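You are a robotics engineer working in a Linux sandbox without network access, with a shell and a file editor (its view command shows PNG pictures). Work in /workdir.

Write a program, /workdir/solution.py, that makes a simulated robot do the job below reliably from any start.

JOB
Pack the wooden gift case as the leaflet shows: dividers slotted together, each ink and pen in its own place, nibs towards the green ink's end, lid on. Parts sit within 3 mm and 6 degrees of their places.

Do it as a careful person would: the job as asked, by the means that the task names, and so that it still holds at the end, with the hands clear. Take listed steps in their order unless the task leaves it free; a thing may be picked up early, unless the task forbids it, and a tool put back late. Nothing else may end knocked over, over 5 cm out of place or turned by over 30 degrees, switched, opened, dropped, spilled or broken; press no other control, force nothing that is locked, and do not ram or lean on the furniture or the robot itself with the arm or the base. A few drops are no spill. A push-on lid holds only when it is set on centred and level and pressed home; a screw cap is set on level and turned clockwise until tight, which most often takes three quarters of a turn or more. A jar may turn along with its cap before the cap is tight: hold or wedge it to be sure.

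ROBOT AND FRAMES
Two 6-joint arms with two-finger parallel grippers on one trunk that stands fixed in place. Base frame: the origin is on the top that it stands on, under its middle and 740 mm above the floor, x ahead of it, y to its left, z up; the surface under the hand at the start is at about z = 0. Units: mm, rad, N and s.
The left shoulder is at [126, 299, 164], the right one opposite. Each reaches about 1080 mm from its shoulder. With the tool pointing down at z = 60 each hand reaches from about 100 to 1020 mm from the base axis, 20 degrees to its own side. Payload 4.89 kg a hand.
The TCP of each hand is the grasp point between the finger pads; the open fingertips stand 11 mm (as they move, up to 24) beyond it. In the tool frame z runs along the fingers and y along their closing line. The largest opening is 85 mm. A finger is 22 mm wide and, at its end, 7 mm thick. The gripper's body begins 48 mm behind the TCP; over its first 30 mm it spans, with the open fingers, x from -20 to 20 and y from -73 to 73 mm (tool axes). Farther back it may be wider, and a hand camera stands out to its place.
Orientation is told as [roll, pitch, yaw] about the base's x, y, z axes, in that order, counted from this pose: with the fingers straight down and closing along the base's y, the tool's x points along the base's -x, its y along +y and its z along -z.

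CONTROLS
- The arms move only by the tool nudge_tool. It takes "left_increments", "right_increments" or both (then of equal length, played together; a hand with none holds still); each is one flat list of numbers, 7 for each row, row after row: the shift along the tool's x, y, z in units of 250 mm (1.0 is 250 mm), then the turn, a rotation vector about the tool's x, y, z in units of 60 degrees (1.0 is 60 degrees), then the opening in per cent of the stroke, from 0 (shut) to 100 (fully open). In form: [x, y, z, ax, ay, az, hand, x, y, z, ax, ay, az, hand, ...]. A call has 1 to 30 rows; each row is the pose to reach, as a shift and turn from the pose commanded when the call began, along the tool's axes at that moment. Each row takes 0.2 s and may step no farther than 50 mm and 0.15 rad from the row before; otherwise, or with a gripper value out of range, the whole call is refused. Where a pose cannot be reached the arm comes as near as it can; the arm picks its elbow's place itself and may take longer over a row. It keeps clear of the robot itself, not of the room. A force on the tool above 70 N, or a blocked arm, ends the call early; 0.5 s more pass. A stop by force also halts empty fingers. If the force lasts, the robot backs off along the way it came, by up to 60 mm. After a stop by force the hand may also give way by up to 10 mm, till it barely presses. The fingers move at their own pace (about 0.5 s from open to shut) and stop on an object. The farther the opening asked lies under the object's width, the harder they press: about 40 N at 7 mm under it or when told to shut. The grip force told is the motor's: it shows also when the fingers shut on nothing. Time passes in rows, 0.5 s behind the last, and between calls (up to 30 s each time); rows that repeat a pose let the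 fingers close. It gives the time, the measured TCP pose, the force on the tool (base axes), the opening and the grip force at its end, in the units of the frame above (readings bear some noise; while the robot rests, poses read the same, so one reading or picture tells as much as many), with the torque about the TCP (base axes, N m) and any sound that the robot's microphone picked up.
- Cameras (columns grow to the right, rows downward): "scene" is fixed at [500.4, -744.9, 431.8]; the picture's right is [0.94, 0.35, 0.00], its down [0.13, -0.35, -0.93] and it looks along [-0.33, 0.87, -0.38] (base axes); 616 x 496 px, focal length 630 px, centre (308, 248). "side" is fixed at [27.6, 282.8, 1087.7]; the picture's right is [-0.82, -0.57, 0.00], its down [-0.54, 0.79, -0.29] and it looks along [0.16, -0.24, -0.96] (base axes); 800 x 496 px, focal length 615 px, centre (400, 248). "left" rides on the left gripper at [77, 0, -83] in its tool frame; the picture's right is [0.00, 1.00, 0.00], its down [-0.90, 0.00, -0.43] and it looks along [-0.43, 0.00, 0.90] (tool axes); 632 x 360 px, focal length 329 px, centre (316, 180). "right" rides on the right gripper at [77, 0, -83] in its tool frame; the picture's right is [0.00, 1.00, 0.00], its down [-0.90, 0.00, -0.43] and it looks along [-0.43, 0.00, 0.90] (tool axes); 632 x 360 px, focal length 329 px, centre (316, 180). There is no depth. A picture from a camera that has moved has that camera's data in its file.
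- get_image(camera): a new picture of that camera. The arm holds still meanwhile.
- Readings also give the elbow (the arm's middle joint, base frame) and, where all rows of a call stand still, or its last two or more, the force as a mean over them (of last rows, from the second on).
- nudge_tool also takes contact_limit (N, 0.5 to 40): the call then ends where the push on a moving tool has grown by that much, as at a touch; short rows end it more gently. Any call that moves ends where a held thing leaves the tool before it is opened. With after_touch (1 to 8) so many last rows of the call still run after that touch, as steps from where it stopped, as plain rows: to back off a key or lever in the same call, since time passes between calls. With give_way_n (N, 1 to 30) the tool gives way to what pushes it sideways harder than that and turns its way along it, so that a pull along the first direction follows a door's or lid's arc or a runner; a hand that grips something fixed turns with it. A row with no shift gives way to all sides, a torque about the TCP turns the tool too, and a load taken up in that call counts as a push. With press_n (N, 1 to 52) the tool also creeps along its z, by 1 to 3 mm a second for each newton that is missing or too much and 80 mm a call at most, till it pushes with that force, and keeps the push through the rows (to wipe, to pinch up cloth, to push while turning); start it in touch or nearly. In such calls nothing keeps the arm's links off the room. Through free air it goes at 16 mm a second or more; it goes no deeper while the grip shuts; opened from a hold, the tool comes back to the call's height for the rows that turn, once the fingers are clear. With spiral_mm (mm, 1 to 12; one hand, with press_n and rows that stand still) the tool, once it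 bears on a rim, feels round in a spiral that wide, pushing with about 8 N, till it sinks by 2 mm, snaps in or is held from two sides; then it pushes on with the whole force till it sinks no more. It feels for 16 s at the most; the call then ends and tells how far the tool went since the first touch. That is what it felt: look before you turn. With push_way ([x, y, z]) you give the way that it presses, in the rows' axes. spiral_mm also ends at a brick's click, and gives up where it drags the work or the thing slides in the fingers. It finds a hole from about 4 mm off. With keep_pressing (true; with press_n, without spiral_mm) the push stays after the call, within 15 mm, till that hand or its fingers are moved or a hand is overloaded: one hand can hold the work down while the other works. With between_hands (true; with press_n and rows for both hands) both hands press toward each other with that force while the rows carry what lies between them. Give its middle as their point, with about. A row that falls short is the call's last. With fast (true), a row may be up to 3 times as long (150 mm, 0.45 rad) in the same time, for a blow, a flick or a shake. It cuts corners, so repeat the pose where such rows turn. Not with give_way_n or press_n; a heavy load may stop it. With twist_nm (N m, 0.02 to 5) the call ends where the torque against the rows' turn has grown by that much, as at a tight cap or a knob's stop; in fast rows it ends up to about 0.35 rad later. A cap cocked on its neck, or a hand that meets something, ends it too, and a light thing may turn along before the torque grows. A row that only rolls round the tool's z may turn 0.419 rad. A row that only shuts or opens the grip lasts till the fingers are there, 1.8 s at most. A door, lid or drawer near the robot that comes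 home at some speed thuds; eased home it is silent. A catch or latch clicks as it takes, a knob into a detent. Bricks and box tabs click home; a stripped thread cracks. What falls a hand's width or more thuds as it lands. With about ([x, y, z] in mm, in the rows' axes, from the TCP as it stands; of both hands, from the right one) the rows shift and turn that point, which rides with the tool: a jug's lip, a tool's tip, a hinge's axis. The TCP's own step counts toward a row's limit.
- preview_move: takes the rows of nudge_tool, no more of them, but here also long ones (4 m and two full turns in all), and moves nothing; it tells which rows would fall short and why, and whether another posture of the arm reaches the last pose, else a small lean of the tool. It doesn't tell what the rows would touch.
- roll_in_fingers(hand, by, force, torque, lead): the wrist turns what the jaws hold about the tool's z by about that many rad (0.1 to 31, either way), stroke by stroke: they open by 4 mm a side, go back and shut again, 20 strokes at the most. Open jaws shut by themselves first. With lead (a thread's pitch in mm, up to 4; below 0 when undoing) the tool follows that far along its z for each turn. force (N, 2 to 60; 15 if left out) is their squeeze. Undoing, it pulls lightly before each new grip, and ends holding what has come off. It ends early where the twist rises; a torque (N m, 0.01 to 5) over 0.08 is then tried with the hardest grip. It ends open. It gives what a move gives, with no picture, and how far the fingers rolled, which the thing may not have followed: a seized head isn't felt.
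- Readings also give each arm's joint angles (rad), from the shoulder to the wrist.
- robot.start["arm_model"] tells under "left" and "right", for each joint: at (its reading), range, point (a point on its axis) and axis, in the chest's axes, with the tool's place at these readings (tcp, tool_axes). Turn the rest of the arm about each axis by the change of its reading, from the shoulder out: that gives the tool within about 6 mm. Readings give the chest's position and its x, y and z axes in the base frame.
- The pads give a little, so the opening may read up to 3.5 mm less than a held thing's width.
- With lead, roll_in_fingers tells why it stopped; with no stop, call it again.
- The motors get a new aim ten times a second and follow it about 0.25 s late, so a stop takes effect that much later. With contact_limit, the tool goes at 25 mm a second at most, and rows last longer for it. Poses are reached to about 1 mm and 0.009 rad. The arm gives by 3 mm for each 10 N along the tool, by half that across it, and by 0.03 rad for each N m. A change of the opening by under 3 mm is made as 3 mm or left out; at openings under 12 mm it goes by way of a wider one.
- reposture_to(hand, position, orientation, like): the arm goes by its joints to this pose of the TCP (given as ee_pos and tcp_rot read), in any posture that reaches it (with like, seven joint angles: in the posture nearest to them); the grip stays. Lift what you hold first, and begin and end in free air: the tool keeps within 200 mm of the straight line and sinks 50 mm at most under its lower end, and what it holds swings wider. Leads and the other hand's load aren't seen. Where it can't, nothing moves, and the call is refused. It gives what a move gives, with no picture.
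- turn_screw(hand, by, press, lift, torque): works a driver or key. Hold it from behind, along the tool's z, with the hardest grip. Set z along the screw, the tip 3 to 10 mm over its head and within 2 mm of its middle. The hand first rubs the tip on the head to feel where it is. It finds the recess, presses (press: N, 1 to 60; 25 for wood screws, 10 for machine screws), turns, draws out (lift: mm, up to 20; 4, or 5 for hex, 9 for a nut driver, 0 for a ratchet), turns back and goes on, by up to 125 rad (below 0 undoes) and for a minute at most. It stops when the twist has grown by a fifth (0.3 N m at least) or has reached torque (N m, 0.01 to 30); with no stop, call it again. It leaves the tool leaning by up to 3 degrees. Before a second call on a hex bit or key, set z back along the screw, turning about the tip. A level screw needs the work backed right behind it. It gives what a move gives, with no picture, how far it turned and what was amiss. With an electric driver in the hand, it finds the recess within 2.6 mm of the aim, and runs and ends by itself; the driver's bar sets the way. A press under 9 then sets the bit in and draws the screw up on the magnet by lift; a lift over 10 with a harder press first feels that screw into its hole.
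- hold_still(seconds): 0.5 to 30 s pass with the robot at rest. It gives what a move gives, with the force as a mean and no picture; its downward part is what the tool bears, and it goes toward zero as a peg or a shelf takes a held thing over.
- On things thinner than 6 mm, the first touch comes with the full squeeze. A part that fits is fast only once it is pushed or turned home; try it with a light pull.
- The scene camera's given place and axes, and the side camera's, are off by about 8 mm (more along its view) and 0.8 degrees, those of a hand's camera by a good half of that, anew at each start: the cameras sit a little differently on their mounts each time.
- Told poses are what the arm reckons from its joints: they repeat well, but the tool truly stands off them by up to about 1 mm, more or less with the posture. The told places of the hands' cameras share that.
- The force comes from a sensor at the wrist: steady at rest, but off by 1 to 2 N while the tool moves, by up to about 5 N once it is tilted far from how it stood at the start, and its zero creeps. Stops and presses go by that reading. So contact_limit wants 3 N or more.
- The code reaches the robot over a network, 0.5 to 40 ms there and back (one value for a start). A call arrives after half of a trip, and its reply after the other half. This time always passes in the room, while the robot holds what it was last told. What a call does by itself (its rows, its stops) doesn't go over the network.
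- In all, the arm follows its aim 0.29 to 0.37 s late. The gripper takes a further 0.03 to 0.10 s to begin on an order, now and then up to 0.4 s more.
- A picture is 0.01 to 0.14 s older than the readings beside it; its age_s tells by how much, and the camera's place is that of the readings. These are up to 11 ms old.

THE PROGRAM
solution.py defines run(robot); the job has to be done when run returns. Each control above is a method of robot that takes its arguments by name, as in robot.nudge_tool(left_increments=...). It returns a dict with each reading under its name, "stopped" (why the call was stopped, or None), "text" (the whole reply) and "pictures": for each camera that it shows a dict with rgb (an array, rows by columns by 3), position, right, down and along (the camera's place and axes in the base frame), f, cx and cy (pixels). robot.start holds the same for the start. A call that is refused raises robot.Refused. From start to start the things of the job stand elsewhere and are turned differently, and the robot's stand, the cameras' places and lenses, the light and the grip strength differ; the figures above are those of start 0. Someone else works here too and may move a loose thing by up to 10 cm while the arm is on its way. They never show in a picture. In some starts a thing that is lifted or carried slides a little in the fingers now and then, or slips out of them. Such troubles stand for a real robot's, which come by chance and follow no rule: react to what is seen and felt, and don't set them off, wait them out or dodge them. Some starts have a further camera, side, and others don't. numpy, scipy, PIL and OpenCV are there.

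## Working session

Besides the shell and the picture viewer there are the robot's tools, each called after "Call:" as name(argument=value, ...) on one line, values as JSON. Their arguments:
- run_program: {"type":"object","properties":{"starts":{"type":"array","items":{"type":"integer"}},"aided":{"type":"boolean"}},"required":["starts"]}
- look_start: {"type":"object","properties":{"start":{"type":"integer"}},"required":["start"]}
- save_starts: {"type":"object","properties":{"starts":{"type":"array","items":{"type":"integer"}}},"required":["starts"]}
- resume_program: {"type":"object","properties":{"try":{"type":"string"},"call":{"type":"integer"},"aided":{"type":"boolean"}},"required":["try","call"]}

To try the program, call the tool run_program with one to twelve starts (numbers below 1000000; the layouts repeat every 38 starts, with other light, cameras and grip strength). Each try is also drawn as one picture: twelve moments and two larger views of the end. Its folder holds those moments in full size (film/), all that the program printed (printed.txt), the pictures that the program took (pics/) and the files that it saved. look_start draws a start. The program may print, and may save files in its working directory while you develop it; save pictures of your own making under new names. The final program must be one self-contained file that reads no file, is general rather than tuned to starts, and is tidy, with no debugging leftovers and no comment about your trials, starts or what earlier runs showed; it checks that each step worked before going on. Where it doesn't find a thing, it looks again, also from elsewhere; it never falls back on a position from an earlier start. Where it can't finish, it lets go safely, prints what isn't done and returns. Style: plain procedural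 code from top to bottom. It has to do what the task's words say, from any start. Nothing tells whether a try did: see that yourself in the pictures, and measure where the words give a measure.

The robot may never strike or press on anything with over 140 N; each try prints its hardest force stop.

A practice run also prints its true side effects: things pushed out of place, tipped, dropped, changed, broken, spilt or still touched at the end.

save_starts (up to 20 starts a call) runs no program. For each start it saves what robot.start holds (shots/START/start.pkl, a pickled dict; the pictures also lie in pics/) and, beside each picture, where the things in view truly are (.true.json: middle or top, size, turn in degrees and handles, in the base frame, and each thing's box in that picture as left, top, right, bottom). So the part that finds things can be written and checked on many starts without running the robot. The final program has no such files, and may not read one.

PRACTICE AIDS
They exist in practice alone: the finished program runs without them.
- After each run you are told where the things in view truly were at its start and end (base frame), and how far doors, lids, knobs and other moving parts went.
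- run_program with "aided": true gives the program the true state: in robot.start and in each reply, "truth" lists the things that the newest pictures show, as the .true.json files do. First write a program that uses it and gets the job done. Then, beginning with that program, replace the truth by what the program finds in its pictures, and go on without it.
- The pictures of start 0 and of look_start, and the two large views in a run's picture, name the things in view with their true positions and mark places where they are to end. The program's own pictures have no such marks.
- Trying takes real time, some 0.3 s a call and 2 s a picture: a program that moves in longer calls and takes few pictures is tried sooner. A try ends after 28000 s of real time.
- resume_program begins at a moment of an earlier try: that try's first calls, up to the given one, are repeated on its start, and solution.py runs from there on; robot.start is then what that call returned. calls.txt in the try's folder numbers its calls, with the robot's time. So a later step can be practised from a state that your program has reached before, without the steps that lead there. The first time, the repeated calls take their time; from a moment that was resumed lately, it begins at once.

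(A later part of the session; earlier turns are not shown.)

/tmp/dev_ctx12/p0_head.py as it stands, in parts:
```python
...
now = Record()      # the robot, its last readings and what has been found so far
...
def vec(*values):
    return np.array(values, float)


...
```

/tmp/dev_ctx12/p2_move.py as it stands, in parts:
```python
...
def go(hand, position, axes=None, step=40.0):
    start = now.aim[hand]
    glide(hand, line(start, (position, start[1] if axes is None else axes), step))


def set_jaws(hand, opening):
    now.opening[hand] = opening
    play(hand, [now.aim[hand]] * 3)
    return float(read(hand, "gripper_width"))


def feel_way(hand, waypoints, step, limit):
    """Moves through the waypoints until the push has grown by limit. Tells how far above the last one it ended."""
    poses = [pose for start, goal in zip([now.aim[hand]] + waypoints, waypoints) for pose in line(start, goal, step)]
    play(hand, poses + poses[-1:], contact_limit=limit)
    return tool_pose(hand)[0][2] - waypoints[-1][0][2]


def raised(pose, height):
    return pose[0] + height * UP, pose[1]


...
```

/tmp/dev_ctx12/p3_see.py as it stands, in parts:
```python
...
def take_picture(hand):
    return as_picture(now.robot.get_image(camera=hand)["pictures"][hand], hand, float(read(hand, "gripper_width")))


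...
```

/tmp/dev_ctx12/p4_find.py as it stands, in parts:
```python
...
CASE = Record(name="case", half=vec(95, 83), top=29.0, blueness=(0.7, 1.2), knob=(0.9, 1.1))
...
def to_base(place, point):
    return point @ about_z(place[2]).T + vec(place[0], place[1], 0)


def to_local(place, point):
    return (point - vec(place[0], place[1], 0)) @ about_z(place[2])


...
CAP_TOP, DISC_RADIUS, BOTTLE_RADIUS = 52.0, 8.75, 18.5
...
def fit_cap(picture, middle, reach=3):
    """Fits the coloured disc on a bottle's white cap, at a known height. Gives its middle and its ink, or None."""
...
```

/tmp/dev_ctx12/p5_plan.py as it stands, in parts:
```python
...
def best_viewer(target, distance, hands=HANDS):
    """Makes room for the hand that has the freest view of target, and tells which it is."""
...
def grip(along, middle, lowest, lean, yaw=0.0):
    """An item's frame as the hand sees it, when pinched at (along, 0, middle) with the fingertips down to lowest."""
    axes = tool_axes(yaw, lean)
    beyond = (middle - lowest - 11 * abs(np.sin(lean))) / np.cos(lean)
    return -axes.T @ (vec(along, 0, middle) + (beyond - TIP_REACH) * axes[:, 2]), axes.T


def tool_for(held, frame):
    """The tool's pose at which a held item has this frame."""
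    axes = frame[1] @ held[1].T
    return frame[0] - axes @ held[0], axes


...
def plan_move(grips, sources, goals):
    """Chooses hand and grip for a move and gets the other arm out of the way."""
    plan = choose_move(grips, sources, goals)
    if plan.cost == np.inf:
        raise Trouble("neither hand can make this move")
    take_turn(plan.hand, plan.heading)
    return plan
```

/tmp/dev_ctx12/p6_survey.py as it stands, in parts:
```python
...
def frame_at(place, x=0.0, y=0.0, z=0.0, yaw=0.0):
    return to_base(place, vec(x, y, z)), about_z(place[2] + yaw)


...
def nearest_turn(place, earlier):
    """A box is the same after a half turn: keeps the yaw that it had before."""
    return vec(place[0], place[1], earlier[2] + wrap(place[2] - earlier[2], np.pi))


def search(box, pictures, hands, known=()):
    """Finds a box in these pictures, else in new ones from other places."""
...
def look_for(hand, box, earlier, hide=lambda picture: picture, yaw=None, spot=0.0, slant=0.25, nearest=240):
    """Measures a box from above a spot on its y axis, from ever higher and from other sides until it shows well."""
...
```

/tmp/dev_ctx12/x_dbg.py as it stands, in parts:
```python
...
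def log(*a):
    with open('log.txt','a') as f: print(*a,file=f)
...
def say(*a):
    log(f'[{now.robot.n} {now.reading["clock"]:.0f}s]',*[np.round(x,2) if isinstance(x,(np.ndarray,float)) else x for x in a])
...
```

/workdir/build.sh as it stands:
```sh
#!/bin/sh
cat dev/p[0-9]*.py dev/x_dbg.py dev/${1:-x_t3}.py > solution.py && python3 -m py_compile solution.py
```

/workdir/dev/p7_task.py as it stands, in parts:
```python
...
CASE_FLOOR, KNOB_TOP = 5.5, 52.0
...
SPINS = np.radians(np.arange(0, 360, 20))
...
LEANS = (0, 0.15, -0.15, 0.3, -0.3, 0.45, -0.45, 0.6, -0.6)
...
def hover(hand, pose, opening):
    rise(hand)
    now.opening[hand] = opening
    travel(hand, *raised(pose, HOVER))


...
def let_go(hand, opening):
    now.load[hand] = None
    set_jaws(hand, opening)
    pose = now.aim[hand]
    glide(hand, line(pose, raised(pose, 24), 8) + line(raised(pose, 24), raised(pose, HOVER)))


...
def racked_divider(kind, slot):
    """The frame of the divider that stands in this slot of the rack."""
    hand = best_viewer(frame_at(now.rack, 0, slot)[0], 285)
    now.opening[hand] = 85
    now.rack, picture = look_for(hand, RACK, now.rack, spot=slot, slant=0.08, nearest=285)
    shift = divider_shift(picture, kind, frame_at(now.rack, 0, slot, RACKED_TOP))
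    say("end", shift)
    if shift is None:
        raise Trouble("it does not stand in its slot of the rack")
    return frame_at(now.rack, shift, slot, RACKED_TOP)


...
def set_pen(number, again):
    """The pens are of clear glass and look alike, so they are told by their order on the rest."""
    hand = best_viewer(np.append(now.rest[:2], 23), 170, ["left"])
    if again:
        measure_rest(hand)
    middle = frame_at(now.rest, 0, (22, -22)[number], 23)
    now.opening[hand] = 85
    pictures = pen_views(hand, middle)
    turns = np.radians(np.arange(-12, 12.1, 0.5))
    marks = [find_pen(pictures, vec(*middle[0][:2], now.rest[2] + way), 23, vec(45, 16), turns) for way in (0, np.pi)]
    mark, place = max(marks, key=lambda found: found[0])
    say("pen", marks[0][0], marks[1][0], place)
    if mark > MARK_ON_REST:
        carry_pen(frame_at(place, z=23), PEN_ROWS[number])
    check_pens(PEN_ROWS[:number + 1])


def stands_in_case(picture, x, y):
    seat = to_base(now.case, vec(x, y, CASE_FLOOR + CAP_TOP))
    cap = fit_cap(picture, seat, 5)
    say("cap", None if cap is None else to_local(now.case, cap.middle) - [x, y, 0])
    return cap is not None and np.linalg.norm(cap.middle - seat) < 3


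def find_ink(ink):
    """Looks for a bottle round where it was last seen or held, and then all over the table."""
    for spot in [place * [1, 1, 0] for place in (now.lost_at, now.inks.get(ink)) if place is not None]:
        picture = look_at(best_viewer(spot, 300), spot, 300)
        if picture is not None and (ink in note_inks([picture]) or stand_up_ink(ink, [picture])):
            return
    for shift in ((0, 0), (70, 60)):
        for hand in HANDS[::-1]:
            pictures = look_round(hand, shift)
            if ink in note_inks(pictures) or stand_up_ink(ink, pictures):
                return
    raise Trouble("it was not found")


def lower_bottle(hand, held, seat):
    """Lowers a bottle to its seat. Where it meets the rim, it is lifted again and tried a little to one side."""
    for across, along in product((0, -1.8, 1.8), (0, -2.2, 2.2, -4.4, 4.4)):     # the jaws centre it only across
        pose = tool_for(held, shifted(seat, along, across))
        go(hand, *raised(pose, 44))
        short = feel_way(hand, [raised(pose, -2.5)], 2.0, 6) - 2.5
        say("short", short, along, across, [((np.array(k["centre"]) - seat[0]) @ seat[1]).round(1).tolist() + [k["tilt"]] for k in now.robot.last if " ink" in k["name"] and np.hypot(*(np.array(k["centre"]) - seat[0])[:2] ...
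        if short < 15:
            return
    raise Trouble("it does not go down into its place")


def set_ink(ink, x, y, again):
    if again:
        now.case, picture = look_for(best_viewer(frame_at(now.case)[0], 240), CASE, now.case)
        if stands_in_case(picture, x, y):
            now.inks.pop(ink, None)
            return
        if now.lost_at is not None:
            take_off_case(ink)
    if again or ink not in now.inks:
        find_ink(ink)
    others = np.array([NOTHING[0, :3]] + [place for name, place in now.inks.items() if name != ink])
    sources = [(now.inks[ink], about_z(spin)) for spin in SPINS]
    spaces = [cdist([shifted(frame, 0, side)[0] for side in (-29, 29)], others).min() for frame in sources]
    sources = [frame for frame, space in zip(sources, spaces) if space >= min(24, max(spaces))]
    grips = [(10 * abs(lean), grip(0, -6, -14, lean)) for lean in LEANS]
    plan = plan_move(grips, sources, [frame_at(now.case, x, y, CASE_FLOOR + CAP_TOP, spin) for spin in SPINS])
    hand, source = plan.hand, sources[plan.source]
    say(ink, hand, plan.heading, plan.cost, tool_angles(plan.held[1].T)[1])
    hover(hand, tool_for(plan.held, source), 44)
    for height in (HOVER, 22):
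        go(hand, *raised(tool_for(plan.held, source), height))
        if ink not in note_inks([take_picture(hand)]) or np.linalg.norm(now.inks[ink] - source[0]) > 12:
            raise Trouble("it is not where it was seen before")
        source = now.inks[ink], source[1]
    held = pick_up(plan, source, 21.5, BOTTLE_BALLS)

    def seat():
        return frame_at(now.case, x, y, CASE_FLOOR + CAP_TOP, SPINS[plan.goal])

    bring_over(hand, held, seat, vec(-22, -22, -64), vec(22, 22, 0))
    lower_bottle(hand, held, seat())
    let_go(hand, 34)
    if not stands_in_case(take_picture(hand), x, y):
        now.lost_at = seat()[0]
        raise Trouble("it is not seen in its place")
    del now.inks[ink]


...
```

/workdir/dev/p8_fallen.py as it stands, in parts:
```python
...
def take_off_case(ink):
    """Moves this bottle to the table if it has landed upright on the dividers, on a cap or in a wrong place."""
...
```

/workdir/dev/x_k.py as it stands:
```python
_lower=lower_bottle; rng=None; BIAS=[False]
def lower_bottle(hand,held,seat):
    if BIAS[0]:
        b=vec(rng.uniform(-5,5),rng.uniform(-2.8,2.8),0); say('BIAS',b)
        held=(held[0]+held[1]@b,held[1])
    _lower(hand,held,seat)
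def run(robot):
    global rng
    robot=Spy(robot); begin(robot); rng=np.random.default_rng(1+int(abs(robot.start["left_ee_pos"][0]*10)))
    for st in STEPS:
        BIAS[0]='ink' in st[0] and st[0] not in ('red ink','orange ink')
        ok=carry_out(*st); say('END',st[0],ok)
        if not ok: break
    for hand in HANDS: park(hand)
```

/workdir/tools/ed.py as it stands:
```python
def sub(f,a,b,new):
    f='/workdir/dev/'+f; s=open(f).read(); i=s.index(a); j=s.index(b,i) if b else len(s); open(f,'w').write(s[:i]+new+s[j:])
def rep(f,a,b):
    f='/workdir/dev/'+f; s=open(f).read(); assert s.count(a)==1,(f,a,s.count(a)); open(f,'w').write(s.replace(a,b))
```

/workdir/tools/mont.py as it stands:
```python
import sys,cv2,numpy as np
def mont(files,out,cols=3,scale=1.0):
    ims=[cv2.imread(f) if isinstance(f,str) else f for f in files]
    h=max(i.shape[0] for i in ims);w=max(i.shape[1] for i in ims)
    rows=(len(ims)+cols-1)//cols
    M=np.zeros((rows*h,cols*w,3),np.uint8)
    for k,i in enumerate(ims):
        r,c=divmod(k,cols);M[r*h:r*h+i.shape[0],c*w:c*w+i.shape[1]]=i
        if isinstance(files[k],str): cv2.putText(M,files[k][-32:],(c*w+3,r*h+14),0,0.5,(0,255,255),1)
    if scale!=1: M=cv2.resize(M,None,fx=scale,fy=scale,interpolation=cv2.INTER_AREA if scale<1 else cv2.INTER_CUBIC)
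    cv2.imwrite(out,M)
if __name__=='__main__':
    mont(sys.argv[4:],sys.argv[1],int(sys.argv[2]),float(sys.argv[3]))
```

```bash
cd /workdir && for s in 170 167 172; do echo == $s; sed -n '/END red pen/,$p' runs/066_start$s/log.txt | grep -v "PREVIEW\|\] case\|^  #" | cut -c1-170; done
```

```text
== 170
[337 504s] END red pen True
[337 504s] red left 0.5 0.15 0.0
[344 514s] TROUBLE red ink it is not where it was seen before
[344 514s] STEP red ink
[348 519s] cap None
[351 521s] red left 0.5 0.15 0.0
[367 545s] short -0.4 0 0 [[0.2, 0.1, -26.5, 1]]
[370 548s] cap [-0.53 -0.2  57.5 ]
[370 548s] END red ink True
[372 554s] orange left 2.7 7.41 -0.6
[388 579s] short -0.49 0 0 [[-0.6, 0.1, -26.5, 1]]
[391 583s] cap [-2.03  1.68 57.5 ]
[391 583s] END orange ink True
[391 583s] yellow left 2.7 0.81 0.0
[404 600s] BIAS [-4.13  1.04  0.  ]
[406 604s] short 28.3 0 0 [[4.3, 0.0, 2.5, 0]]
[409 612s] short -0.7 -2.2 0 [[2.1, -0.4, -26.5, 0]]
[412 615s] cap [-0.74 -2.05 57.5 ]
[412 615s] END yellow ink True
[415 622s] green right 2.7 2.41 0.0
[428 642s] BIAS [ 1.82 -2.2   0.  ]
[431 650s] short -0.6 0 0 [[-1.0, 1.0, -26.5, 0]]
[434 654s] cap [-2.92  0.75 57.5 ]
[434 654s] TROUBLE green ink it is not seen in its place
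[434 654s] STEP green ink
[437 655s] cap None
[447 666s] truth [(array([196., 189.,  31.]), 158.0, 0)] [194.64 189.51  56.75]
[462 693s] green right 2.7 0.81 0.0
[475 708s] BIAS [2.12 0.67 0.  ]
[478 715s] short -0.5 0 0 [[-1.8, -0.8, -26.5, 0]]
[481 719s] cap [-2.14 -0.79 57.5 ]
[481 719s] END green ink True
[486 731s] teal right 0.5 0.75 0.0
[499 748s] BIAS [2.99 1.57 0.  ]
[501 752s] short 27.6 0 0 [[-1.2, -2.1, 1.5, 0]]
[503 756s] short 29.0 -2.2 0 [[-4.8, -1.8, 3.5, 1]]
[506 764s] short -0.4 2.2 0 [[0.1, -2.5, -26.5, 1]]
[509 768s] cap [-1.23 -2.03 57.5 ]
[509 768s] END teal ink True
[509 768s] blue right 0.5 0.15 0.0
[522 782s] BIAS [-3.79 -0.05  0.  ]
[524 787s] short 26.5 0 0 [[4.2, -0.2, 1.5, 0]]
[527 794s] short -0.9 -2.2 0 [[2.0, -0.2, -26.5, 0]]
[530 798s] cap [ 0.88  0.91 57.5 ]
[530 798s] END blue ink True
[530 798s] purple right 0.5 0.15 0.0
[543 813s] BIAS [-0.87 -1.41  0.  ]
[546 821s] short -0.7 0 0 [[1.5, 0.4, -26.5, 0]]
[549 824s] cap [ 0.37  1.83 57.5 ]
[549 824s] END purple ink True
[549 824s] pink right 0.5 1.65 0.15
[562 842s] BIAS [ 3.39 -0.39  0.  ]
[564 846s] short 27.59 0 0 [[-3.4, -0.5, 2.5, 2]]
[566 850s] short 27.49 -2.2 0 [[-5.6, -0.6, 2.5, 2]]
[568 854s] short 25.19 2.2 0 [[-1.1, -0.5, -0.5, 2]]
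[570 858s] short 27.49 -4.4 0 [[-7.8, -0.6, 2.5, 2]]
[573 866s] short -0.51 4.4 0 [[1.1, -0.4, -26.5, 2]]
[576 870s] cap [-0.96  0.61 57.5 ]
[576 870s] END pink ink True
[586 882s] pens [(0.112, [-1.3, 12.5]), (0.121, [-1.3, -12.9])] [[-0.5, 11.3, 30.0], [-0.7, -12.8, 30.0]]
[598 906s] lid right 0.5 0.75 [1.57 0.   0.  ]
[601 907s] lid [-0.27 -0.19  0.  ] 1.0 0.86
[610 927s] short -0.1
[617 941s] press 0.2 [-0.1  1.1  1.5]
[619 944s] END lid True
== 167
[321 494s] END red pen True
[324 500s] red right 0.5 1.75 0.0
  SLID #334 small red ink bottle [-21.5 -22.6  77.9] tilt 0 z 140 w 0.0
[335 515s] TROUBLE red ink it slipped out of the fingers
[335 515s] STEP red ink
  SLID #337 small red ink bottle [-181.6 -338.8  -14. ] tilt 0 z 165 w 0.0
[338 519s] cap None
[348 530s] truth [(array([ 378., -284.,   26.]), 54.0, 0)] None
[351 536s] red right 0.5 0.15 0.0
  SLID #363 small red ink bottle [0.9 0.5 2.1] tilt 0 z 145 w 21.5
[372 564s] short 1.0 0 0 [[0.1, -0.4, -26.5, 0]]
[375 568s] cap [-5.00e-02 -3.90e-01  5.75e+01]
[375 568s] END red ink True
[375 568s] orange right 0.5 0.15 0.0
[391 594s] short -0.3 0 0 [[0.1, 0.0, -26.5, 0]]
[394 598s] cap [ 0.39 -0.37 57.5 ]
[394 598s] END orange ink True
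[394 598s] yellow right 0.5 1.03 0.0
[407 615s] BIAS [3.63 0.11 0.  ]
[409 620s] short 26.2 0 0 [[-3.7, -0.4, 0.5, 0]]
[411 624s] short 27.4 -2.2 0 [[-5.7, -0.7, 1.5, 0]]
[414 632s] short -0.7 2.2 0 [[-1.7, -0.2, -26.5, 0]]
[417 635s] cap [-1.34  0.68 57.5 ]
[417 635s] END yellow ink True
[417 635s] green right 0.5 1.17 0.0
  SLID #427 small green ink bottle [ 0.2  0.2 10.9] tilt 0 z 140 w 21.5
[430 652s] BIAS [ 0.93 -1.75  0.  ]
[432 658s] short 9.9 0 0 [[-0.9, 1.5, -26.5, 0]]
[435 662s] cap [ 0.68  1.09 57.5 ]
[435 662s] END green ink True
[435 662s] teal right 0.5 0.15 0.0
[448 678s] BIAS [ 1.15 -1.84  0.  ]
[451 686s] short -0.6 0 0 [[-0.4, 1.7, -26.5, 0]]
[454 689s] cap [ 1.64  1.11 57.5 ]
[454 689s] END teal ink True
[454 689s] blue right 0.5 2.86 -0.15
[469 715s] BIAS [-0.5  -1.64  0.  ]
[472 723s] short -1.09 0 0 [[-0.3, 1.1, -26.5, 0]]
[475 727s] cap [ 1.14  0.46 57.5 ]
[475 727s] END blue ink True
[475 727s] purple right 0.5 1.65 -0.15
  SLID #488 small purple ink bottle [0.5 0.7 2.7] tilt 0 z 146 w 21.5
[490 752s] BIAS [-2.74 -1.93  0.  ]
[493 759s] short 2.19 0 0 [[2.6, 1.7, -26.5, 0]]
[496 763s] cap [ 2.87 -1.26 57.5 ]
[496 763s] TROUBLE purple ink it is not seen in its place
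[496 763s] STEP purple ink
[499 765s] cap None
[509 777s] truth [(array([231., 126.,  31.]), -131.0, 0)] [230.65 126.49  57.46]
  SLID #517 small purple ink bottle [-0.3 -0.1  3.4] tilt 0 z 140 w 21.5
[524 804s] purple right 0.5 0.15 0.0
[537 820s] BIAS [-2.34  2.31  0.  ]
[539 823s] short 29.0 0 0 [[2.4, -1.6, 3.5, 0]]
[542 831s] short -0.8 -2.2 0 [[-0.6, -2.0, -26.5, 0]]
[545 835s] cap [-1.77 -1.54 57.5 ]
[545 835s] END purple ink True
[547 840s] pink right 2.7 1.41 0.0
[560 856s] BIAS [-0.41 -2.24  0.  ]
[563 863s] short -0.4 0 0 [[-0.2, 1.9, -26.5, 0]]
[566 867s] cap [ 1.58  1.11 57.5 ]
[566 867s] END pink ink True
[573 872s] pens [(0.123, [-0.5, 11.7]), (0.108, [-0.5, -13.3])] [[0.1, 12.1, 30.0], [-0.6, -12.5, 30.0]]
[582 888s] lid right 0.5 0.75 [-0.  0.  0.]
[585 890s] lid [-0.17 -0.1  -0.  ] 1.0 0.6
[595 913s] short -0.3
[602 928s] press 0.4 [-0.4  0.9  1.7]
[604 931s] END lid True
== 172
[343 525s] END red pen True
[343 525s] red left 0.5 0.15 0.0
[359 550s] short -0.5 0 0 [[1.3, 1.1, -26.5, 0]]
[362 554s] cap [-0.48  0.51 57.5 ]
[362 554s] END red ink True
[362 554s] orange left 0.5 0.15 0.0
[378 576s] short -0.4 0 0 [[-0.0, 0.7, -26.5, 0]]
[381 580s] cap [ 8.10e-01 -2.00e-02  5.75e+01]
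[381 580s] END orange ink True
[384 587s] yellow right 2.25 3.78 0.15
[397 604s] BIAS [2.35 2.41 0.  ]
[400 612s] short -0.8 0 0 [[-1.5, -2.1, -26.5, 0]]
[403 615s] cap [-0.73 -2.42 57.5 ]
[403 615s] END yellow ink True
[403 615s] green right 2.25 3.68 -0.3
[416 633s] BIAS [-4.34  1.44  0.  ]
[418 637s] short 29.01 0 0 [[2.7, -1.3, 3.5, 0]]
[420 641s] short 27.21 -2.2 0 [[1.8, -0.9, 1.5, 0]]
[422 644s] short 29.41 2.2 0 [[6.2, -0.5, 3.5, 0]]
[425 652s] short -0.49 -4.4 0 [[-0.5, -1.1, -26.5, 0]]
[428 656s] cap [-0.25 -0.3  57.5 ]
[428 656s] END green ink True
[433 668s] teal right 0.5 2.25 0.15
[446 685s] BIAS [1.7  1.53 0.  ]
[449 693s] short -0.7 0 0 [[-1.9, -2.4, -26.5, 0]]
[452 697s] cap [-2.11 -1.45 57.5 ]
[452 697s] END teal ink True
[455 704s] blue right 2.7 1.41 0.0
[468 721s] BIAS [-0.74  0.84  0.  ]
[471 728s] short -0.6 0 0 [[0.9, -1.3, -26.5, 0]]
[474 732s] cap [ 5.00e-02 -1.26e+00  5.75e+01]
[474 732s] END blue ink True
[476 737s] purple left 0.5 1.75 0.0
[490 756s] BIAS [-2.72 -0.08  0.  ]
[492 760s] short 27.9 0 0 [[4.2, -0.2, 1.5, 0]]
[495 768s] short -0.4 -2.2 0 [[1.5, 0.6, -26.5, 0]]
[498 771s] cap [ 0.09 -0.74 57.5 ]
[498 771s] END purple ink True
[498 771s] pink left 0.5 2.47 -0.15
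[512 791s] BIAS [0.19 2.29 0.  ]
[515 798s] short -0.4 0 0 [[-0.2, -2.2, -26.5, 0]]
[518 802s] cap [-1.32 -0.43 57.5 ]
[518 802s] END pink ink True
[525 807s] pens [(0.089, [-0.9, 12.1]), (0.085, [-0.9, -12.5])] [[-1.9, 11.6, 30.0], [-1.8, -13.1, 30.0]]
[531 814s] lid left 0.5 0.15 [-0.  0.  0.]
[534 816s] lid [ 0.28  0.39 -0.  ] 1.0 0.61
[543 834s] short 0.2
[550 848s] press 0.6 [-0.5 -0.1  0.2]
[552 851s] END lid True
```

```bash
cd /workdir && cat > dev/x_l.py <<'E'
def run(robot):
    r=robot.start
    print(r['left_ee_pos'], r['left_tcp_rot'], r['left_force'], r.get('left_moment'), r['stopped'])
    r=robot.get_image(camera='left')
    t=r['truth']; t=t['things'] if isinstance(t,dict) else t
    for k in t:
        if any(w in k['name'] for w in ('orange','case','divider','red ink')): print(k['name'],k['centre'],k['yaw'],k['tilt'])
E
./build.sh x_l && echo built
```

```text
built
```

Call:
resume_program(try="065_start170", call=439, aided=true)

```text
start 170: the program ran to its end; ended at 645 s after 1 calls; force stops 0; side effects: gift orange is still touched; picture: runs/067_start170/film.png
truly, at the start (base frame, mm): wooden gift case middle [187.0, 112.0, 18.0], turned 42.0 degrees; long divider middle [365.0, 350.0, 19.0], turned -90.0 degrees; long divider middle [405.0, 350.0, 19.0], turned -90.0 degrees; notched divider middle [245.0, 350.0, 19.0], turned -90.0 degrees; notched divider middle [285.0, 350.0, 19.0], turned -90.0 degrees; notched divider middle [325.0, 350.0, 19.0], turned -90.0 degrees; small red ink bottle middle [488.0, 76.0, 26.0], turned 92.0 degrees; small orange ink bottle middle [137.0, -322.0, 26.0], turned -105.0 degrees; small yellow ink bottle middle [189.0, -198.0, 26.0], turned 2.0 degrees; small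 green ink bottle middle [361.0, -346.0, 26.0], turned 76.0 degrees; small teal ink bottle middle [224.0, -51.0, 26.0], turned -102.0 degrees; small blue ink bottle middle [110.0, -143.0, 26.0], turned 178.0 degrees; small purple ink bottle middle [358.0, -39.0, 26.0], turned 64.0 degrees; small pink ink bottle middle [256.0, -292.0, 26.0], turned 64.0 degrees; blue gift pen middle [468.0, 390.0, 23.0], turned -90.0 degrees; red gift pen middle [512.0, 390.0, 23.0], turned -90.0 degrees
truly, at the end (base frame, mm): wooden gift case middle [185.0, 108.0, 18.0], turned 42.0 degrees; long divider middle [206.0, 85.0, 20.0], turned -138.0 degrees; long divider middle [163.0, 132.0, 20.0], turned 42.0 degrees; notched divider middle [152.0, 79.0, 20.0], turned -48.0 degrees; notched divider middle [217.0, 138.0, 20.0], turned -48.0 degrees; notched divider middle [184.0, 109.0, 20.0], turned 132.0 degrees; small red ink bottle middle [99.0, 104.0, 31.0], turned 33.0 degrees; small orange ink bottle middle [129.0, 133.0, 59.0], turned 16.0 degrees; small yellow ink bottle middle [189.0, -198.0, 26.0], turned 2.0 degrees; small green ink bottle middle [361.0, -346.0, 26.0], turned 76.0 degrees; small teal ink bottle middle [224.0, -51.0, 26.0], turned -102.0 degrees; small blue ink bottle middle [110.0, -143.0, 26.0], turned 178.0 degrees; small purple ink bottle middle [358.0, -39.0, 26.0], turned 64.0 degrees; small pink ink bottle middle [256.0, -292.0, 26.0], turned 64.0 degrees; blue gift pen middle [176.0, 117.0, 30.0], turned 46.0 degrees; red gift pen middle [192.0, 99.0, 30.0], turned 45.0 degrees
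[119.6, 132.1, 96.9] [0.0, -0.604, 0.033] [1.7, 1.2, 0.7] [-0.15, 0.25, -0.06] stopped in row 11 (left hand): the force on the tool changed by as much as was asked; the commanded pose now lies on the row's line, as far along as the tool got
wooden gift case [185.0, 108.0, 18.0] 42.0 0
long divider [206.0, 85.0, 20.0] -138.0 0
long divider [163.0, 132.0, 20.0] 42.0 0
notched divider [152.0, 79.0, 20.0] -48.0 2
notched divider [217.0, 138.0, 20.0] -48.0 0
notched divider [184.0, 109.0, 20.0] 132.0 0
small red ink bottle [99.0, 104.0, 31.0] 33.0 0
small orange ink bottle [129.0, 133.0, 59.0] 16.0 1
```

```bash
cd /workdir && python3 - <<'E'
import sys; sys.path.insert(0,'tools')
from ed import *
rep('p7_task.py',"product((0, -1.8, 1.8), (0, -2.2, 2.2, -4.4, 4.4)):","product((0, -2, 2), (0, -2.7, 2.7, -5.4, 5.4)):")
E
python3 tools/final.py && python3 -m py_compile solution.py && diff /tmp/solution_065.py solution.py; cp solution.py /tmp/solution_068.py
```

```text
unused [] dups []
attrs never read []
2013 lines; 0 over 120; say 0
1548a1549,1559
> def lower_bottle(hand, held, seat):
>     """Lowers a bottle to its seat. Where it meets the rim, it is lifted again and tried a little to one side."""
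>     for across, along in product((0, -2, 2), (0, -2.7, 2.7, -5.4, 5.4)):     # the jaws centre it only across
>         pose = tool_for(held, shifted(seat, along, across))
>         go(hand, *raised(pose, 44))
>         short = feel_way(hand, [raised(pose, -2.5)], 2.0, 6) - 2.5
>         if short < 15:
>             return
>     raise Trouble("it does not go down into its place")
> 
> 
1573,1578c1584,1589
<     pose = bring_over(hand, held, lambda: frame_at(now.case, x, y, CASE_FLOOR + CAP_TOP, SPINS[plan.goal]),
<                       vec(-22, -22, -64), vec(22, 22, 0))
<     go(hand, *raised(pose, 44))
<     short = feel_way(hand, [raised(pose, -2.5)], 2.0, 6) - 2.5
<     if short > 15:
<         raise Trouble("it does not go down into its place")
---
> 
>     def seat():
>         return frame_at(now.case, x, y, CASE_FLOOR + CAP_TOP, SPINS[plan.goal])
> 
>     bring_over(hand, held, seat, vec(-22, -22, -64), vec(22, 22, 0))
>     lower_bottle(hand, held, seat())
1581c1592
<         now.lost_at = pose[0]
---
>         now.lost_at = seat()[0]
```

Call:
run_program(starts=[170])

```text
start 170: the program ran to its end; ended at 830 s after 549 calls; force stops 0; side effects: none; picture: runs/068_start170/film.png
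truly, at the start (base frame, mm): wooden gift case middle [187.0, 112.0, 18.0], turned 42.0 degrees; long divider middle [365.0, 350.0, 19.0], turned -90.0 degrees; long divider middle [405.0, 350.0, 19.0], turned -90.0 degrees; notched divider middle [245.0, 350.0, 19.0], turned -90.0 degrees; notched divider middle [285.0, 350.0, 19.0], turned -90.0 degrees; notched divider middle [325.0, 350.0, 19.0], turned -90.0 degrees; small red ink bottle middle [488.0, 76.0, 26.0], turned 92.0 degrees; small orange ink bottle middle [137.0, -322.0, 26.0], turned -105.0 degrees; small yellow ink bottle middle [189.0, -198.0, 26.0], turned 2.0 degrees; small green ink bottle middle [361.0, -346.0, 26.0], turned 76.0 degrees; small teal ink bottle middle [224.0, -51.0, 26.0], turned -102.0 degrees; small blue ink bottle middle [110.0, -143.0, 26.0], turned 178.0 degrees; small purple ink bottle middle [358.0, -39.0, 26.0], turned 64.0 degrees; small pink ink bottle middle [256.0, -292.0, 26.0], turned 64.0 degrees; blue gift pen middle [468.0, 390.0, 23.0], turned -90.0 degrees; red gift pen middle [512.0, 390.0, 23.0], turned -90.0 degrees
truly, at the end (base frame, mm): wooden gift case middle [185.0, 108.0, 18.0], turned 42.0 degrees; long divider middle [206.0, 84.0, 20.0], turned -138.0 degrees; long divider middle [164.0, 131.0, 20.0], turned 42.0 degrees; notched divider middle [152.0, 78.0, 20.0], turned -48.0 degrees; notched divider middle [218.0, 137.0, 20.0], turned -48.0 degrees; notched divider middle [185.0, 108.0, 20.0], turned 132.0 degrees; small red ink bottle middle [99.0, 102.0, 31.0], turned 34.0 degrees; small orange ink bottle middle [130.0, 132.0, 31.0], turned 17.0 degrees; small yellow ink bottle middle [164.0, 162.0, 31.0], turned 24.0 degrees; small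 green ink bottle middle [197.0, 192.0, 31.0], turned 159.0 degrees; small teal ink bottle middle [173.0, 23.0, 31.0], turned -79.0 degrees; small blue ink bottle middle [205.0, 53.0, 31.0], turned -180.0 degrees; small purple ink bottle middle [238.0, 83.0, 31.0], turned 87.0 degrees; small pink ink bottle middle [271.0, 112.0, 31.0], turned 107.0 degrees; blue gift pen middle [176.0, 116.0, 30.0], turned 44.0 degrees; red gift pen middle [193.0, 98.0, 30.0], turned 43.0 degrees
orange ink: it is not seen in its place
The case is packed and closed.
```

```bash
cd /workdir && sed -n 1,134p dev/p6_survey.py; grep -n "def choose_move" -A42 dev/p5_plan.py; grep -n "def refit_box" -A22 dev/p4_find.py
```

```text
# ---------------------------------------------------------------- looking round

RACKED_TOP, SLOTS = 33.0, (-80, -40, 0, 40, 80)
STATIONS = {"left": ((330, 330, 0.3), (330, 60, 0.0), (240, 100, 0.55), (260, -80, 0.3)),
            "right": ((350, -560, 0.7), (330, -380, 0.05), (280, -400, 0.3), (250, -120, 0.3), (200, -120, 0.6))}
CASE_VIEWS = ((0, 280, 0.1, 0), (-1.5, 260, 0.1, 70), (-2.3, 210, 0.05, 0), (-0.7, 300, 0.3, -90),
              (0, 200, 0.2, 0), (0.7, 300, 0.3, 90), (1.5, 260, 0.1, -70), (2.3, 210, 0.25, 0))


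def look_round(hand, shift=(0, 0)):
    """Pictures of this hand's side of the table from high above."""
    take_turn(hand)
    rise(hand)
    pictures = []
    for x, y, lean in STATIONS[hand]:
        axes = tool_axes(0, lean)
        pose = vec(x + shift[0], y + shift[1], 430) - axes @ CAMERA_AT, axes
        if clearance(hand, *pose, idle_balls(hand)) > 8 and try_travel(hand, *pose):
            pictures.append(take_picture(hand))
    return pictures


def without(picture, low, high, frame):
    """The picture with a block that has this frame masked out."""
    masked = Record(**vars(picture))
    masked.free = picture.free.copy()
    outline = project(picture, corners(low, high) @ frame[1].T + frame[0])
    cv2.fillConvexPoly(masked.free, cv2.convexHull(np.clip(outline, -3000, 3000).astype(np.int32)), 0)
    return masked


def frame_at(place, x=0.0, y=0.0, z=0.0, yaw=0.0):
    return to_base(place, vec(x, y, z)), about_z(place[2] + yaw)


def without_box(picture, box, place, margin=8.0):
    return without(picture, np.append(-box.half - margin, 0), np.append(box.half + margin, box.top), frame_at(place))


def leaflet_balls(pictures):
    """Balls that cover the leaflet, a white board that leans back from a straight foot line."""
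    middle, half, pitch = vec(620, 0, 0), vec(200, 480), 4.0
    pictures = [without_box(without_box(picture, CASE, now.case, 20), LID, now.lid, 20) for picture in pictures]

    def strips(paleness, brightness, length):
        white = 0
        for picture in pictures:
            pale = picture.rgb.min(axis=2) > paleness * picture.rgb.max(axis=2)
            bright = picture.grey > brightness * np.percentile(picture.grey, 25)
            white = np.maximum(white, level_view(picture, (pale & bright) * picture.free, middle, 0, half, pitch))
        white = cv2.morphologyEx(white, cv2.MORPH_CLOSE, np.ones((4, 4)))
        return cv2.morphologyEx(white, cv2.MORPH_OPEN, np.ones((length, 3)))

    wide = np.flatnonzero(strips(0.8, 2.2, 20).sum(axis=0) * pitch > 180)
    if len(wide) == 0:
        return NOTHING
    foot = wide[0] * pitch + middle[0] - half[0]
    along_foot = strips(0.6, 1.7, 10)[:, wide[0]:wide[0] + 10]      # here its shaded parts count too
    span = np.flatnonzero(along_foot.any(axis=1)) * pitch + middle[1] - half[1]
    return np.vstack([balls(vec(foot + 16, y, 0), vec(foot + 166, y, 235), 25, 10)
                      for y in np.linspace(span[0] + 10, span[-1] - 10, int(np.ptp(span) / 30) + 2)])


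def calibrate(hand):
    """Finds how this hand's camera sits on its mount, from the case's rim seen from several sides."""
    target = np.append(now.case[:2], CASE.top)
    best_viewer(target, 250, [hand])
    heading = np.arctan2(*(target - ARM_BASE[hand])[1::-1]) + SIDE[hand] * 0.3
    pictures = []
    for turn, distance, slant, aside in CASE_VIEWS:
        picture = look_at(hand, target, distance, slant, heading + turn + vec(0, 0.3, -0.3), aside)
        if picture is not None:
            pictures.append(picture)
    if len(pictures) < 3:
        raise Trouble(f"the {hand} camera cannot see the case from enough sides")
    places = [now.case] + [find_box([picture], CASE) for picture in pictures[:3]]
    fits = [fit_box(pictures, CASE, place, (10, 6, 3, 2, 2), mount_too=True) for place in places if place is not None]
    fit = max(fits, key=lambda fit: fit.share)
    if fit.share < 0.8:
        raise Trouble(f"the {hand} camera could not be measured against the case")
    now.mount_fault[hand], now.case = fit.fault, nearest_turn(fit.place, now.case)


def nearest_turn(place, earlier):
    """A box is the same after a half turn: keeps the yaw that it had before."""
    return vec(place[0], place[1], earlier[2] + wrap(place[2] - earlier[2], np.pi))


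def search(box, pictures, hands, known=()):
    """Finds a box in these pictures, else in new ones from other places."""
    for hand, shift in [(None, None)] + [(hand, shift) for shift in ((70, 60), (-30, -70)) for hand in hands]:
        if hand is not None:
            pictures = look_round(hand, shift)
        for other in known:
            pictures = [without_box(picture, *other) for picture in pictures]
        place = find_box(pictures, box)
        if place is not None:
            return place
    raise Trouble(f"the {box.name} was not found")


def track(picture, box, earlier):
    """A box's place in a picture, at or near where it was before; None if it is not seen well."""
    fit = refit_box([picture], box, earlier)
    if fit.share < 0.8 or fit.cover == 0:
        fits = [refit_box([picture], box, fit_box([picture], box, guess).place) for guess in box_guesses(picture, box)
                if np.hypot(*(guess - earlier)[:2]) < 150]
        fit = max([fit] + fits, key=lambda fit: fit.share * fit.cover)
    return nearest_turn(fit.place, earlier) if fit.share > 0.65 and fit.cover > 0.3 else None


def look_for(hand, box, earlier, hide=lambda picture: picture, yaw=None, spot=0.0, slant=0.25, nearest=240):
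    """Measures a box from above a spot on its y axis, from ever higher and from other sides until it shows well."""
    yaw = tool_angles(now.aim[hand][1])[0] if yaw is None else yaw
    for distance, turn in ((nearest, 0), (330, 0), (420, 0.8), (330, -1.6)):
        picture = look_at(hand, to_base(earlier, vec(0, spot, box.top)), distance, slant, yaw + turn + ROUND_ABOUT)
        place = None if picture is None else track(hide(picture), box, earlier)
        if place is not None and np.hypot(*(place - earlier)[:2]) < 30:
            return place, picture
        earlier = earlier if place is None else place
    raise Trouble(f"the {box.name} is not where it was")


def measure_rest(hand):
    """Measures the pen rest with the rack masked out, since a corner of the rack looks much like it."""
    now.rest, _ = look_for(hand, REST, now.rest, lambda picture: without_box(picture, RACK, now.rack, 4), slant=0.05)
    now.rest[2] += np.pi * (to_local(now.rest, frame_at(now.rack)[0])[1] < 0)       # its y points to the rack


def over_case(point):
    return np.all(np.abs(to_local(now.case, point)[:2]) < CASE.half + 8)


111:def choose_move(grips, sources, goals, hands=HANDS):
112-    """The best hand and grip, and where the other arm is to park. Sources and goals list equivalent frames."""
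113-    options = [(cost + (hand != now.busy) + 0.6 * (heading != now.parked[other_hand(hand)]) + 0.3 * heading,
114-                hand, heading, idle, held)
115-               for hand in hands for heading, idle in parks(other_hand(hand)).items() for cost, held in grips]
116-    best = Record(cost=np.inf)
117-    for cost, hand, heading, idle, held in sorted(options, key=lambda option: option[0]):
118-        chosen, room = [], 25.0
119-        for frames in (sources, goals):
120-            if cost + (25 - room) / 4 < best.cost and room > 2:
121-                marks = [ease(hand, tool_for(held, frame), idle, (0, HOVER)) for frame in frames]
122-                index = int(np.argmax([mark for _, mark in marks]))
123-                chosen, room = chosen + [index], min(room, marks[index][0])
124-        if len(chosen) == 2 and cost + (25 - room) / 4 < best.cost and room > 2:
125-            best = Record(cost=cost + (25 - room) / 4, hand=hand, heading=heading, held=held, source=chosen[0],
126-                          goal=chosen[1])
127-    return best
128-
129-
130-def plan_move(grips, sources, goals):
131-    """Chooses hand and grip for a move and gets the other arm out of the way."""
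132-    plan = choose_move(grips, sources, goals)
133-    if plan.cost == np.inf:
134-        raise Trouble("neither hand can make this move")
135-    take_turn(plan.hand, plan.heading)
136-    return plan
128:def refit_box(pictures, box, earlier):
129-    """Fits a box that stands within a few mm of where it stood before."""
130-    return fit_box(pictures, box, slide_box(pictures, box, earlier, 8), (3, 2, 2))
131-
132-
133-def colour_at(picture, points):
134-    """The median colour that the picture shows at these points; NaN if they are hardly seen."""
135-    pixels = project(picture, points)
136-    colours = sample(picture.rgb, pixels[None])[0][in_sight(picture, pixels)]
137-    return np.median(colours, axis=0) if len(colours) > len(points) / 4 else np.full(3, np.nan)
138-
139-
140-def looks_like(picture, box, place):
141-    """Tells the boxes apart: the racks are more orange than the table, and the lid has a brown knob in its middle."""
142-    spread = np.array([[x, y, 0] for x in np.linspace(-0.7, 0.7, 11) for y in np.linspace(-0.7, 0.7, 11)])
143-    outline = placed(place, box_outline(picture, LID if box is CASE else box, place))
144-    inner, table, knob = (np.divide(*colour_at(picture, points)[[2, 0]] + 1) for points in (
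145-        to_base(place, spread * np.append(box.half, 0) + 8 * UP), outline[:, 0] - 6 * outline[:, 2],
146-        to_base(place, 5 * CIRCLE + (box.top + 10) * UP)))
147-    return box.blueness[0] < inner / table < box.blueness[1] and box.knob[0] < knob / inner < box.knob[1]
148-
149-
150-def find_box(pictures, box):
```

```bash
cd /workdir && cat tools/env.py; python3 - <<'E'
import glob,re,numpy as np
v=[]
for f in glob.glob('/workdir/runs/0[3-6]*/log.txt'):
    if '/066_' in f: continue
    for l in open(f):
        m=re.search(r'\] cap \[([^\]]*)\]',l)
        if m:
            a=np.array(m.group(1).split(),float); v.append(np.hypot(*a[:2]))
v=np.array(v); print(len(v),np.percentile(v,[50,75,90,95,99]).round(2),[(t,(v>t).mean().round(3)) for t in (1.5,1.8,2,2.5,3)])
E
```

```text
import sys,pickle,glob,json,os
sys.path.insert(0,'/workdir/tools')
for f in sorted(glob.glob('/workdir/dev/p[0-9]*.py')): exec(compile(open(f).read(),f,'exec'))
now.refused={h:[] for h in HANDS}; now.mount_fault={}; now.tall_things=NOTHING; now.load=dict.fromkeys(HANDS); now.low_things=58; now.bounds=vec(900,1100)
from mont import mont
def load(f,hand=None):
    p,r=pickle.load(open(f,'rb'))[:2]
    if hand is None:
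        hand=min(HANDS,key=lambda h:np.linalg.norm(np.array(r[h+'_ee_pos'])-p['position']))
    q=as_picture(p,hand,r[hand+'_gripper_width']); q.reading=r; q.name=os.path.basename(f); return q
def pview(p,o,u,v,ur,vr,s,grid=10,gain=1.0):
    U,V=np.meshgrid(np.arange(ur[0],ur[1],1/s),np.arange(vr[1],vr[0],-1/s))
    X=np.array(o,float)+U[...,None]*np.array(u,float)+V[...,None]*np.array(v,float)
    q=project(p,X).astype(np.float32)
    im=np.clip(cv2.remap(p.rgb[:,:,::-1].copy(),q[...,0],q[...,1],cv2.INTER_CUBIC),0,255)
    im=(255*(im/255.)**(1/gain)).astype(np.uint8)
    if grid:
        ov=im.copy(); T=[]
        for a in np.arange(np.ceil(ur[0]/grid)*grid,ur[1],grid):
            x=int(round((a-ur[0])*s)); cv2.line(ov,(x,0),(x,im.shape[0]),(0,255,0),1); T.append((f'{a:g}',(x+2,10)))
        for a in np.arange(np.ceil(vr[0]/grid)*grid,vr[1],grid):
            y=int(round((vr[1]-a)*s)); cv2.line(ov,(0,y),(im.shape[1],y),(0,255,0),1); T.append((f'{a:g}',(2,y-2)))
        im=cv2.addWeighted(im,.75,ov,.25,0)
        for t,o in T: cv2.putText(im,t,o,0,.35,(0,255,255),1)
    return im
def u8(p): return np.ascontiguousarray(np.clip(p.rgb[:,:,::-1],0,255).astype(np.uint8))
def draw(im,p,pts,col,fault=None,s=1):
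    for q in project(p,np.asarray(pts),fault): cv2.circle(im,(int(round((q[0]+.5)*s-.5)),int(round((q[1]+.5)*s-.5))),1,col,-1)
    return im
def run_pics(d):
    files=sorted((f for f in glob.glob(d+'/pics/*.png') if not os.path.basename(f).startswith('000')),key=lambda f:int(os.path.basename(f).split('_')[0]))
    return [Record(**m,file=f) for m,f in zip(pickle.load(open(d+'/meta.pk','rb')),files)]
def pic_of(m,state=True):
    shot=dict(m.shot); shot['rgb']=cv2.imread(m.file)[:,:,::-1]
    if state: vars(now).update(m.state); now.reading=m.reading
    return as_picture(shot,m.hand,m.reading[m.hand+'_gripper_width'])
def label(im,t): cv2.putText(im,t,(4,14),0,.5,(0,255,255),1); return im
def say(*a): pass
def drops(kind,runs):
    for d in runs:
        M=[m for m in run_pics(d) if m.tag.startswith('dropped '+kind)]
        for t in dict.fromkeys(m.tag for m in M): yield d,t,[m for m in M if m.tag==t]
DROPRUNS=sorted(glob.glob('/workdir/runs/01[78]_*'))
106 [0.63 0.81 1.09 1.25 1.46] [(1.5, np.float64(0.009)), (1.8, np.float64(0.0)), (2, np.float64(0.0)), (2.5, np.float64(0.0)), (3, np.float64(0.0))]
```

```bash
cd /workdir && grep -n "spot=" dev/p*.py && python3 - <<'E'
import sys; sys.path.insert(0,'tools')
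from ed import *
rep('p6_survey.py',"yaw=None, spot=0.0, slant=0.25","yaw=None, spot=(0, 0), slant=0.25")
rep('p6_survey.py',"from above a spot on its y axis, from","from above a spot on it, from")
rep('p6_survey.py',"vec(0, spot, box.top)","vec(*spot, box.top)")
rep('p7_task.py',"spot=slot,","spot=(0, slot),")
sub('p7_task.py',"def stands_in_case(","def find_ink(",'''def bottle_seats(x, y):
    return [frame_at(now.case, x, y, CASE_FLOOR + CAP_TOP, spin) for spin in SPINS]


def cap_grips():
    return [(10 * abs(lean), grip(0, -6, -14, lean)) for lean in LEANS]


def cap_offset(picture, x, y):
    """How far the cap in this compartment stands from its place; endless if none is seen there."""
    seat = to_base(now.case, vec(x, y, CASE_FLOOR + CAP_TOP))
    cap = fit_cap(picture, seat, 5)
    say("cap", None if cap is None else to_local(now.case, cap.middle)[:2] - [x, y], true_offset(x, y))
    return vec(np.inf, 0, 0) if cap is None else cap.middle - seat


def centre_bottle(x, y):
    """Looks at a compartment from above and slides its bottle to the middle. Tells whether one then stands there."""
    for allowed in (1.6, 2.0, 2.6):
        now.case, picture = look_for(best_viewer(frame_at(now.case, x, y)[0], 240), CASE, now.case, spot=(x, y))
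        offset = cap_offset(picture, x, y)
        if not allowed < np.linalg.norm(offset) < 4.5:
            return np.linalg.norm(offset) <= allowed
        seats = bottle_seats(x, y)
        plan = plan_move(cap_grips(), seats, seats)
        hand, pose = plan.hand, tool_for(plan.held, seats[plan.source])
        found = pose[0] + offset, pose[1]
        hover(hand, found, 34)
        go(hand, *raised(found, 20))
        if feel_way(hand, [found], 4, 6) < 2:
            set_jaws(hand, 0)
            go(hand, *raised(pose, 0.5), step=1)
        let_go(hand, 34)
    return False


''')
sub('p7_task.py',"""    if again:
        now.case, picture = look_for(best_viewer(frame_at(now.case)[0], 240)""","    if again or ink not in now.inks:","""    if again and centre_bottle(x, y):
        now.inks.pop(ink, None)
        return
    if again and now.lost_at is not None:
        take_off_case(ink)
""")
rep('p7_task.py',"""    grips = [(10 * abs(lean), grip(0, -6, -14, lean)) for lean in LEANS]
    plan = plan_move(grips, sources, [frame_at(now.case, x, y, CASE_FLOOR + CAP_TOP, spin) for spin in SPINS])
""","""    plan = plan_move(cap_grips(), sources, bottle_seats(x, y))
""")
rep('p7_task.py',"        return frame_at(now.case, x, y, CASE_FLOOR + CAP_TOP, SPINS[plan.goal])","        return bottle_seats(x, y)[plan.goal]")
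rep('p7_task.py',"    if not stands_in_case(take_picture(hand), x, y):","    if np.linalg.norm(cap_offset(take_picture(hand), x, y)) > 1.5 and not centre_bottle(x, y):")
E
cat >> dev/x_dbg.py <<'E'
def true_offset(x,y):
    L=getattr(now.robot,'last',[]); c=[k for k in L if 'case' in k['name']]
    if not c: return None
    place=nearest_turn(vec(*c[0]['centre'][:2],np.radians(c[0]['yaw'])),now.case); place[2]=now.case[2]
    o=[to_local(place,np.array(k['centre']))[:2]-[x,y] for k in L if ' ink' in k['name']]
    o=min(o,key=np.linalg.norm) if o else None
    return None if o is None else ('true',o.round(1).tolist(),round(float(np.linalg.norm(o)),1))
E
sed -i "s/BIAS\[0\]='ink' in st\[0\] and st\[0\] not in ('red ink','orange ink')/BIAS[0]='ink' in st[0]/" dev/x_k.py
grep -n "stands_in_case" dev/p*.py; sed -n '/^def set_ink/,/^def knob_frames/p' dev/p7_task.py; ./build.sh x_k && echo built
```

```text
dev/p6_survey.py:113:def look_for(hand, box, earlier, hide=lambda picture: picture, yaw=None, spot=0.0, slant=0.25, nearest=240):
dev/p7_task.py:146:    now.rack, picture = look_for(hand, RACK, now.rack, spot=slot, slant=0.08, nearest=285)
def set_ink(ink, x, y, again):
    if again and centre_bottle(x, y):
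        now.inks.pop(ink, None)
        return
    if again and now.lost_at is not None:
        take_off_case(ink)
    if again or ink not in now.inks:
        find_ink(ink)
    others = np.array([NOTHING[0, :3]] + [place for name, place in now.inks.items() if name != ink])
    sources = [(now.inks[ink], about_z(spin)) for spin in SPINS]
    spaces = [cdist([shifted(frame, 0, side)[0] for side in (-29, 29)], others).min() for frame in sources]
    sources = [frame for frame, space in zip(sources, spaces) if space >= min(24, max(spaces))]
    plan = plan_move(cap_grips(), sources, bottle_seats(x, y))
    hand, source = plan.hand, sources[plan.source]
    say(ink, hand, plan.heading, plan.cost, tool_angles(plan.held[1].T)[1])
    hover(hand, tool_for(plan.held, source), 44)
    for height in (HOVER, 22):
        go(hand, *raised(tool_for(plan.held, source), height))
        if ink not in note_inks([take_picture(hand)]) or np.linalg.norm(now.inks[ink] - source[0]) > 12:
            raise Trouble("it is not where it was seen before")
        source = now.inks[ink], source[1]
    held = pick_up(plan, source, 21.5, BOTTLE_BALLS)

    def seat():
        return bottle_seats(x, y)[plan.goal]

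    bring_over(hand, held, seat, vec(-22, -22, -64), vec(22, 22, 0))
    lower_bottle(hand, held, seat())
    let_go(hand, 34)
    if np.linalg.norm(cap_offset(take_picture(hand), x, y)) > 1.5 and not centre_bottle(x, y):
        now.lost_at = seat()[0]
        raise Trouble("it is not seen in its place")
    del now.inks[ink]


def knob_frames(place, height):
built
```

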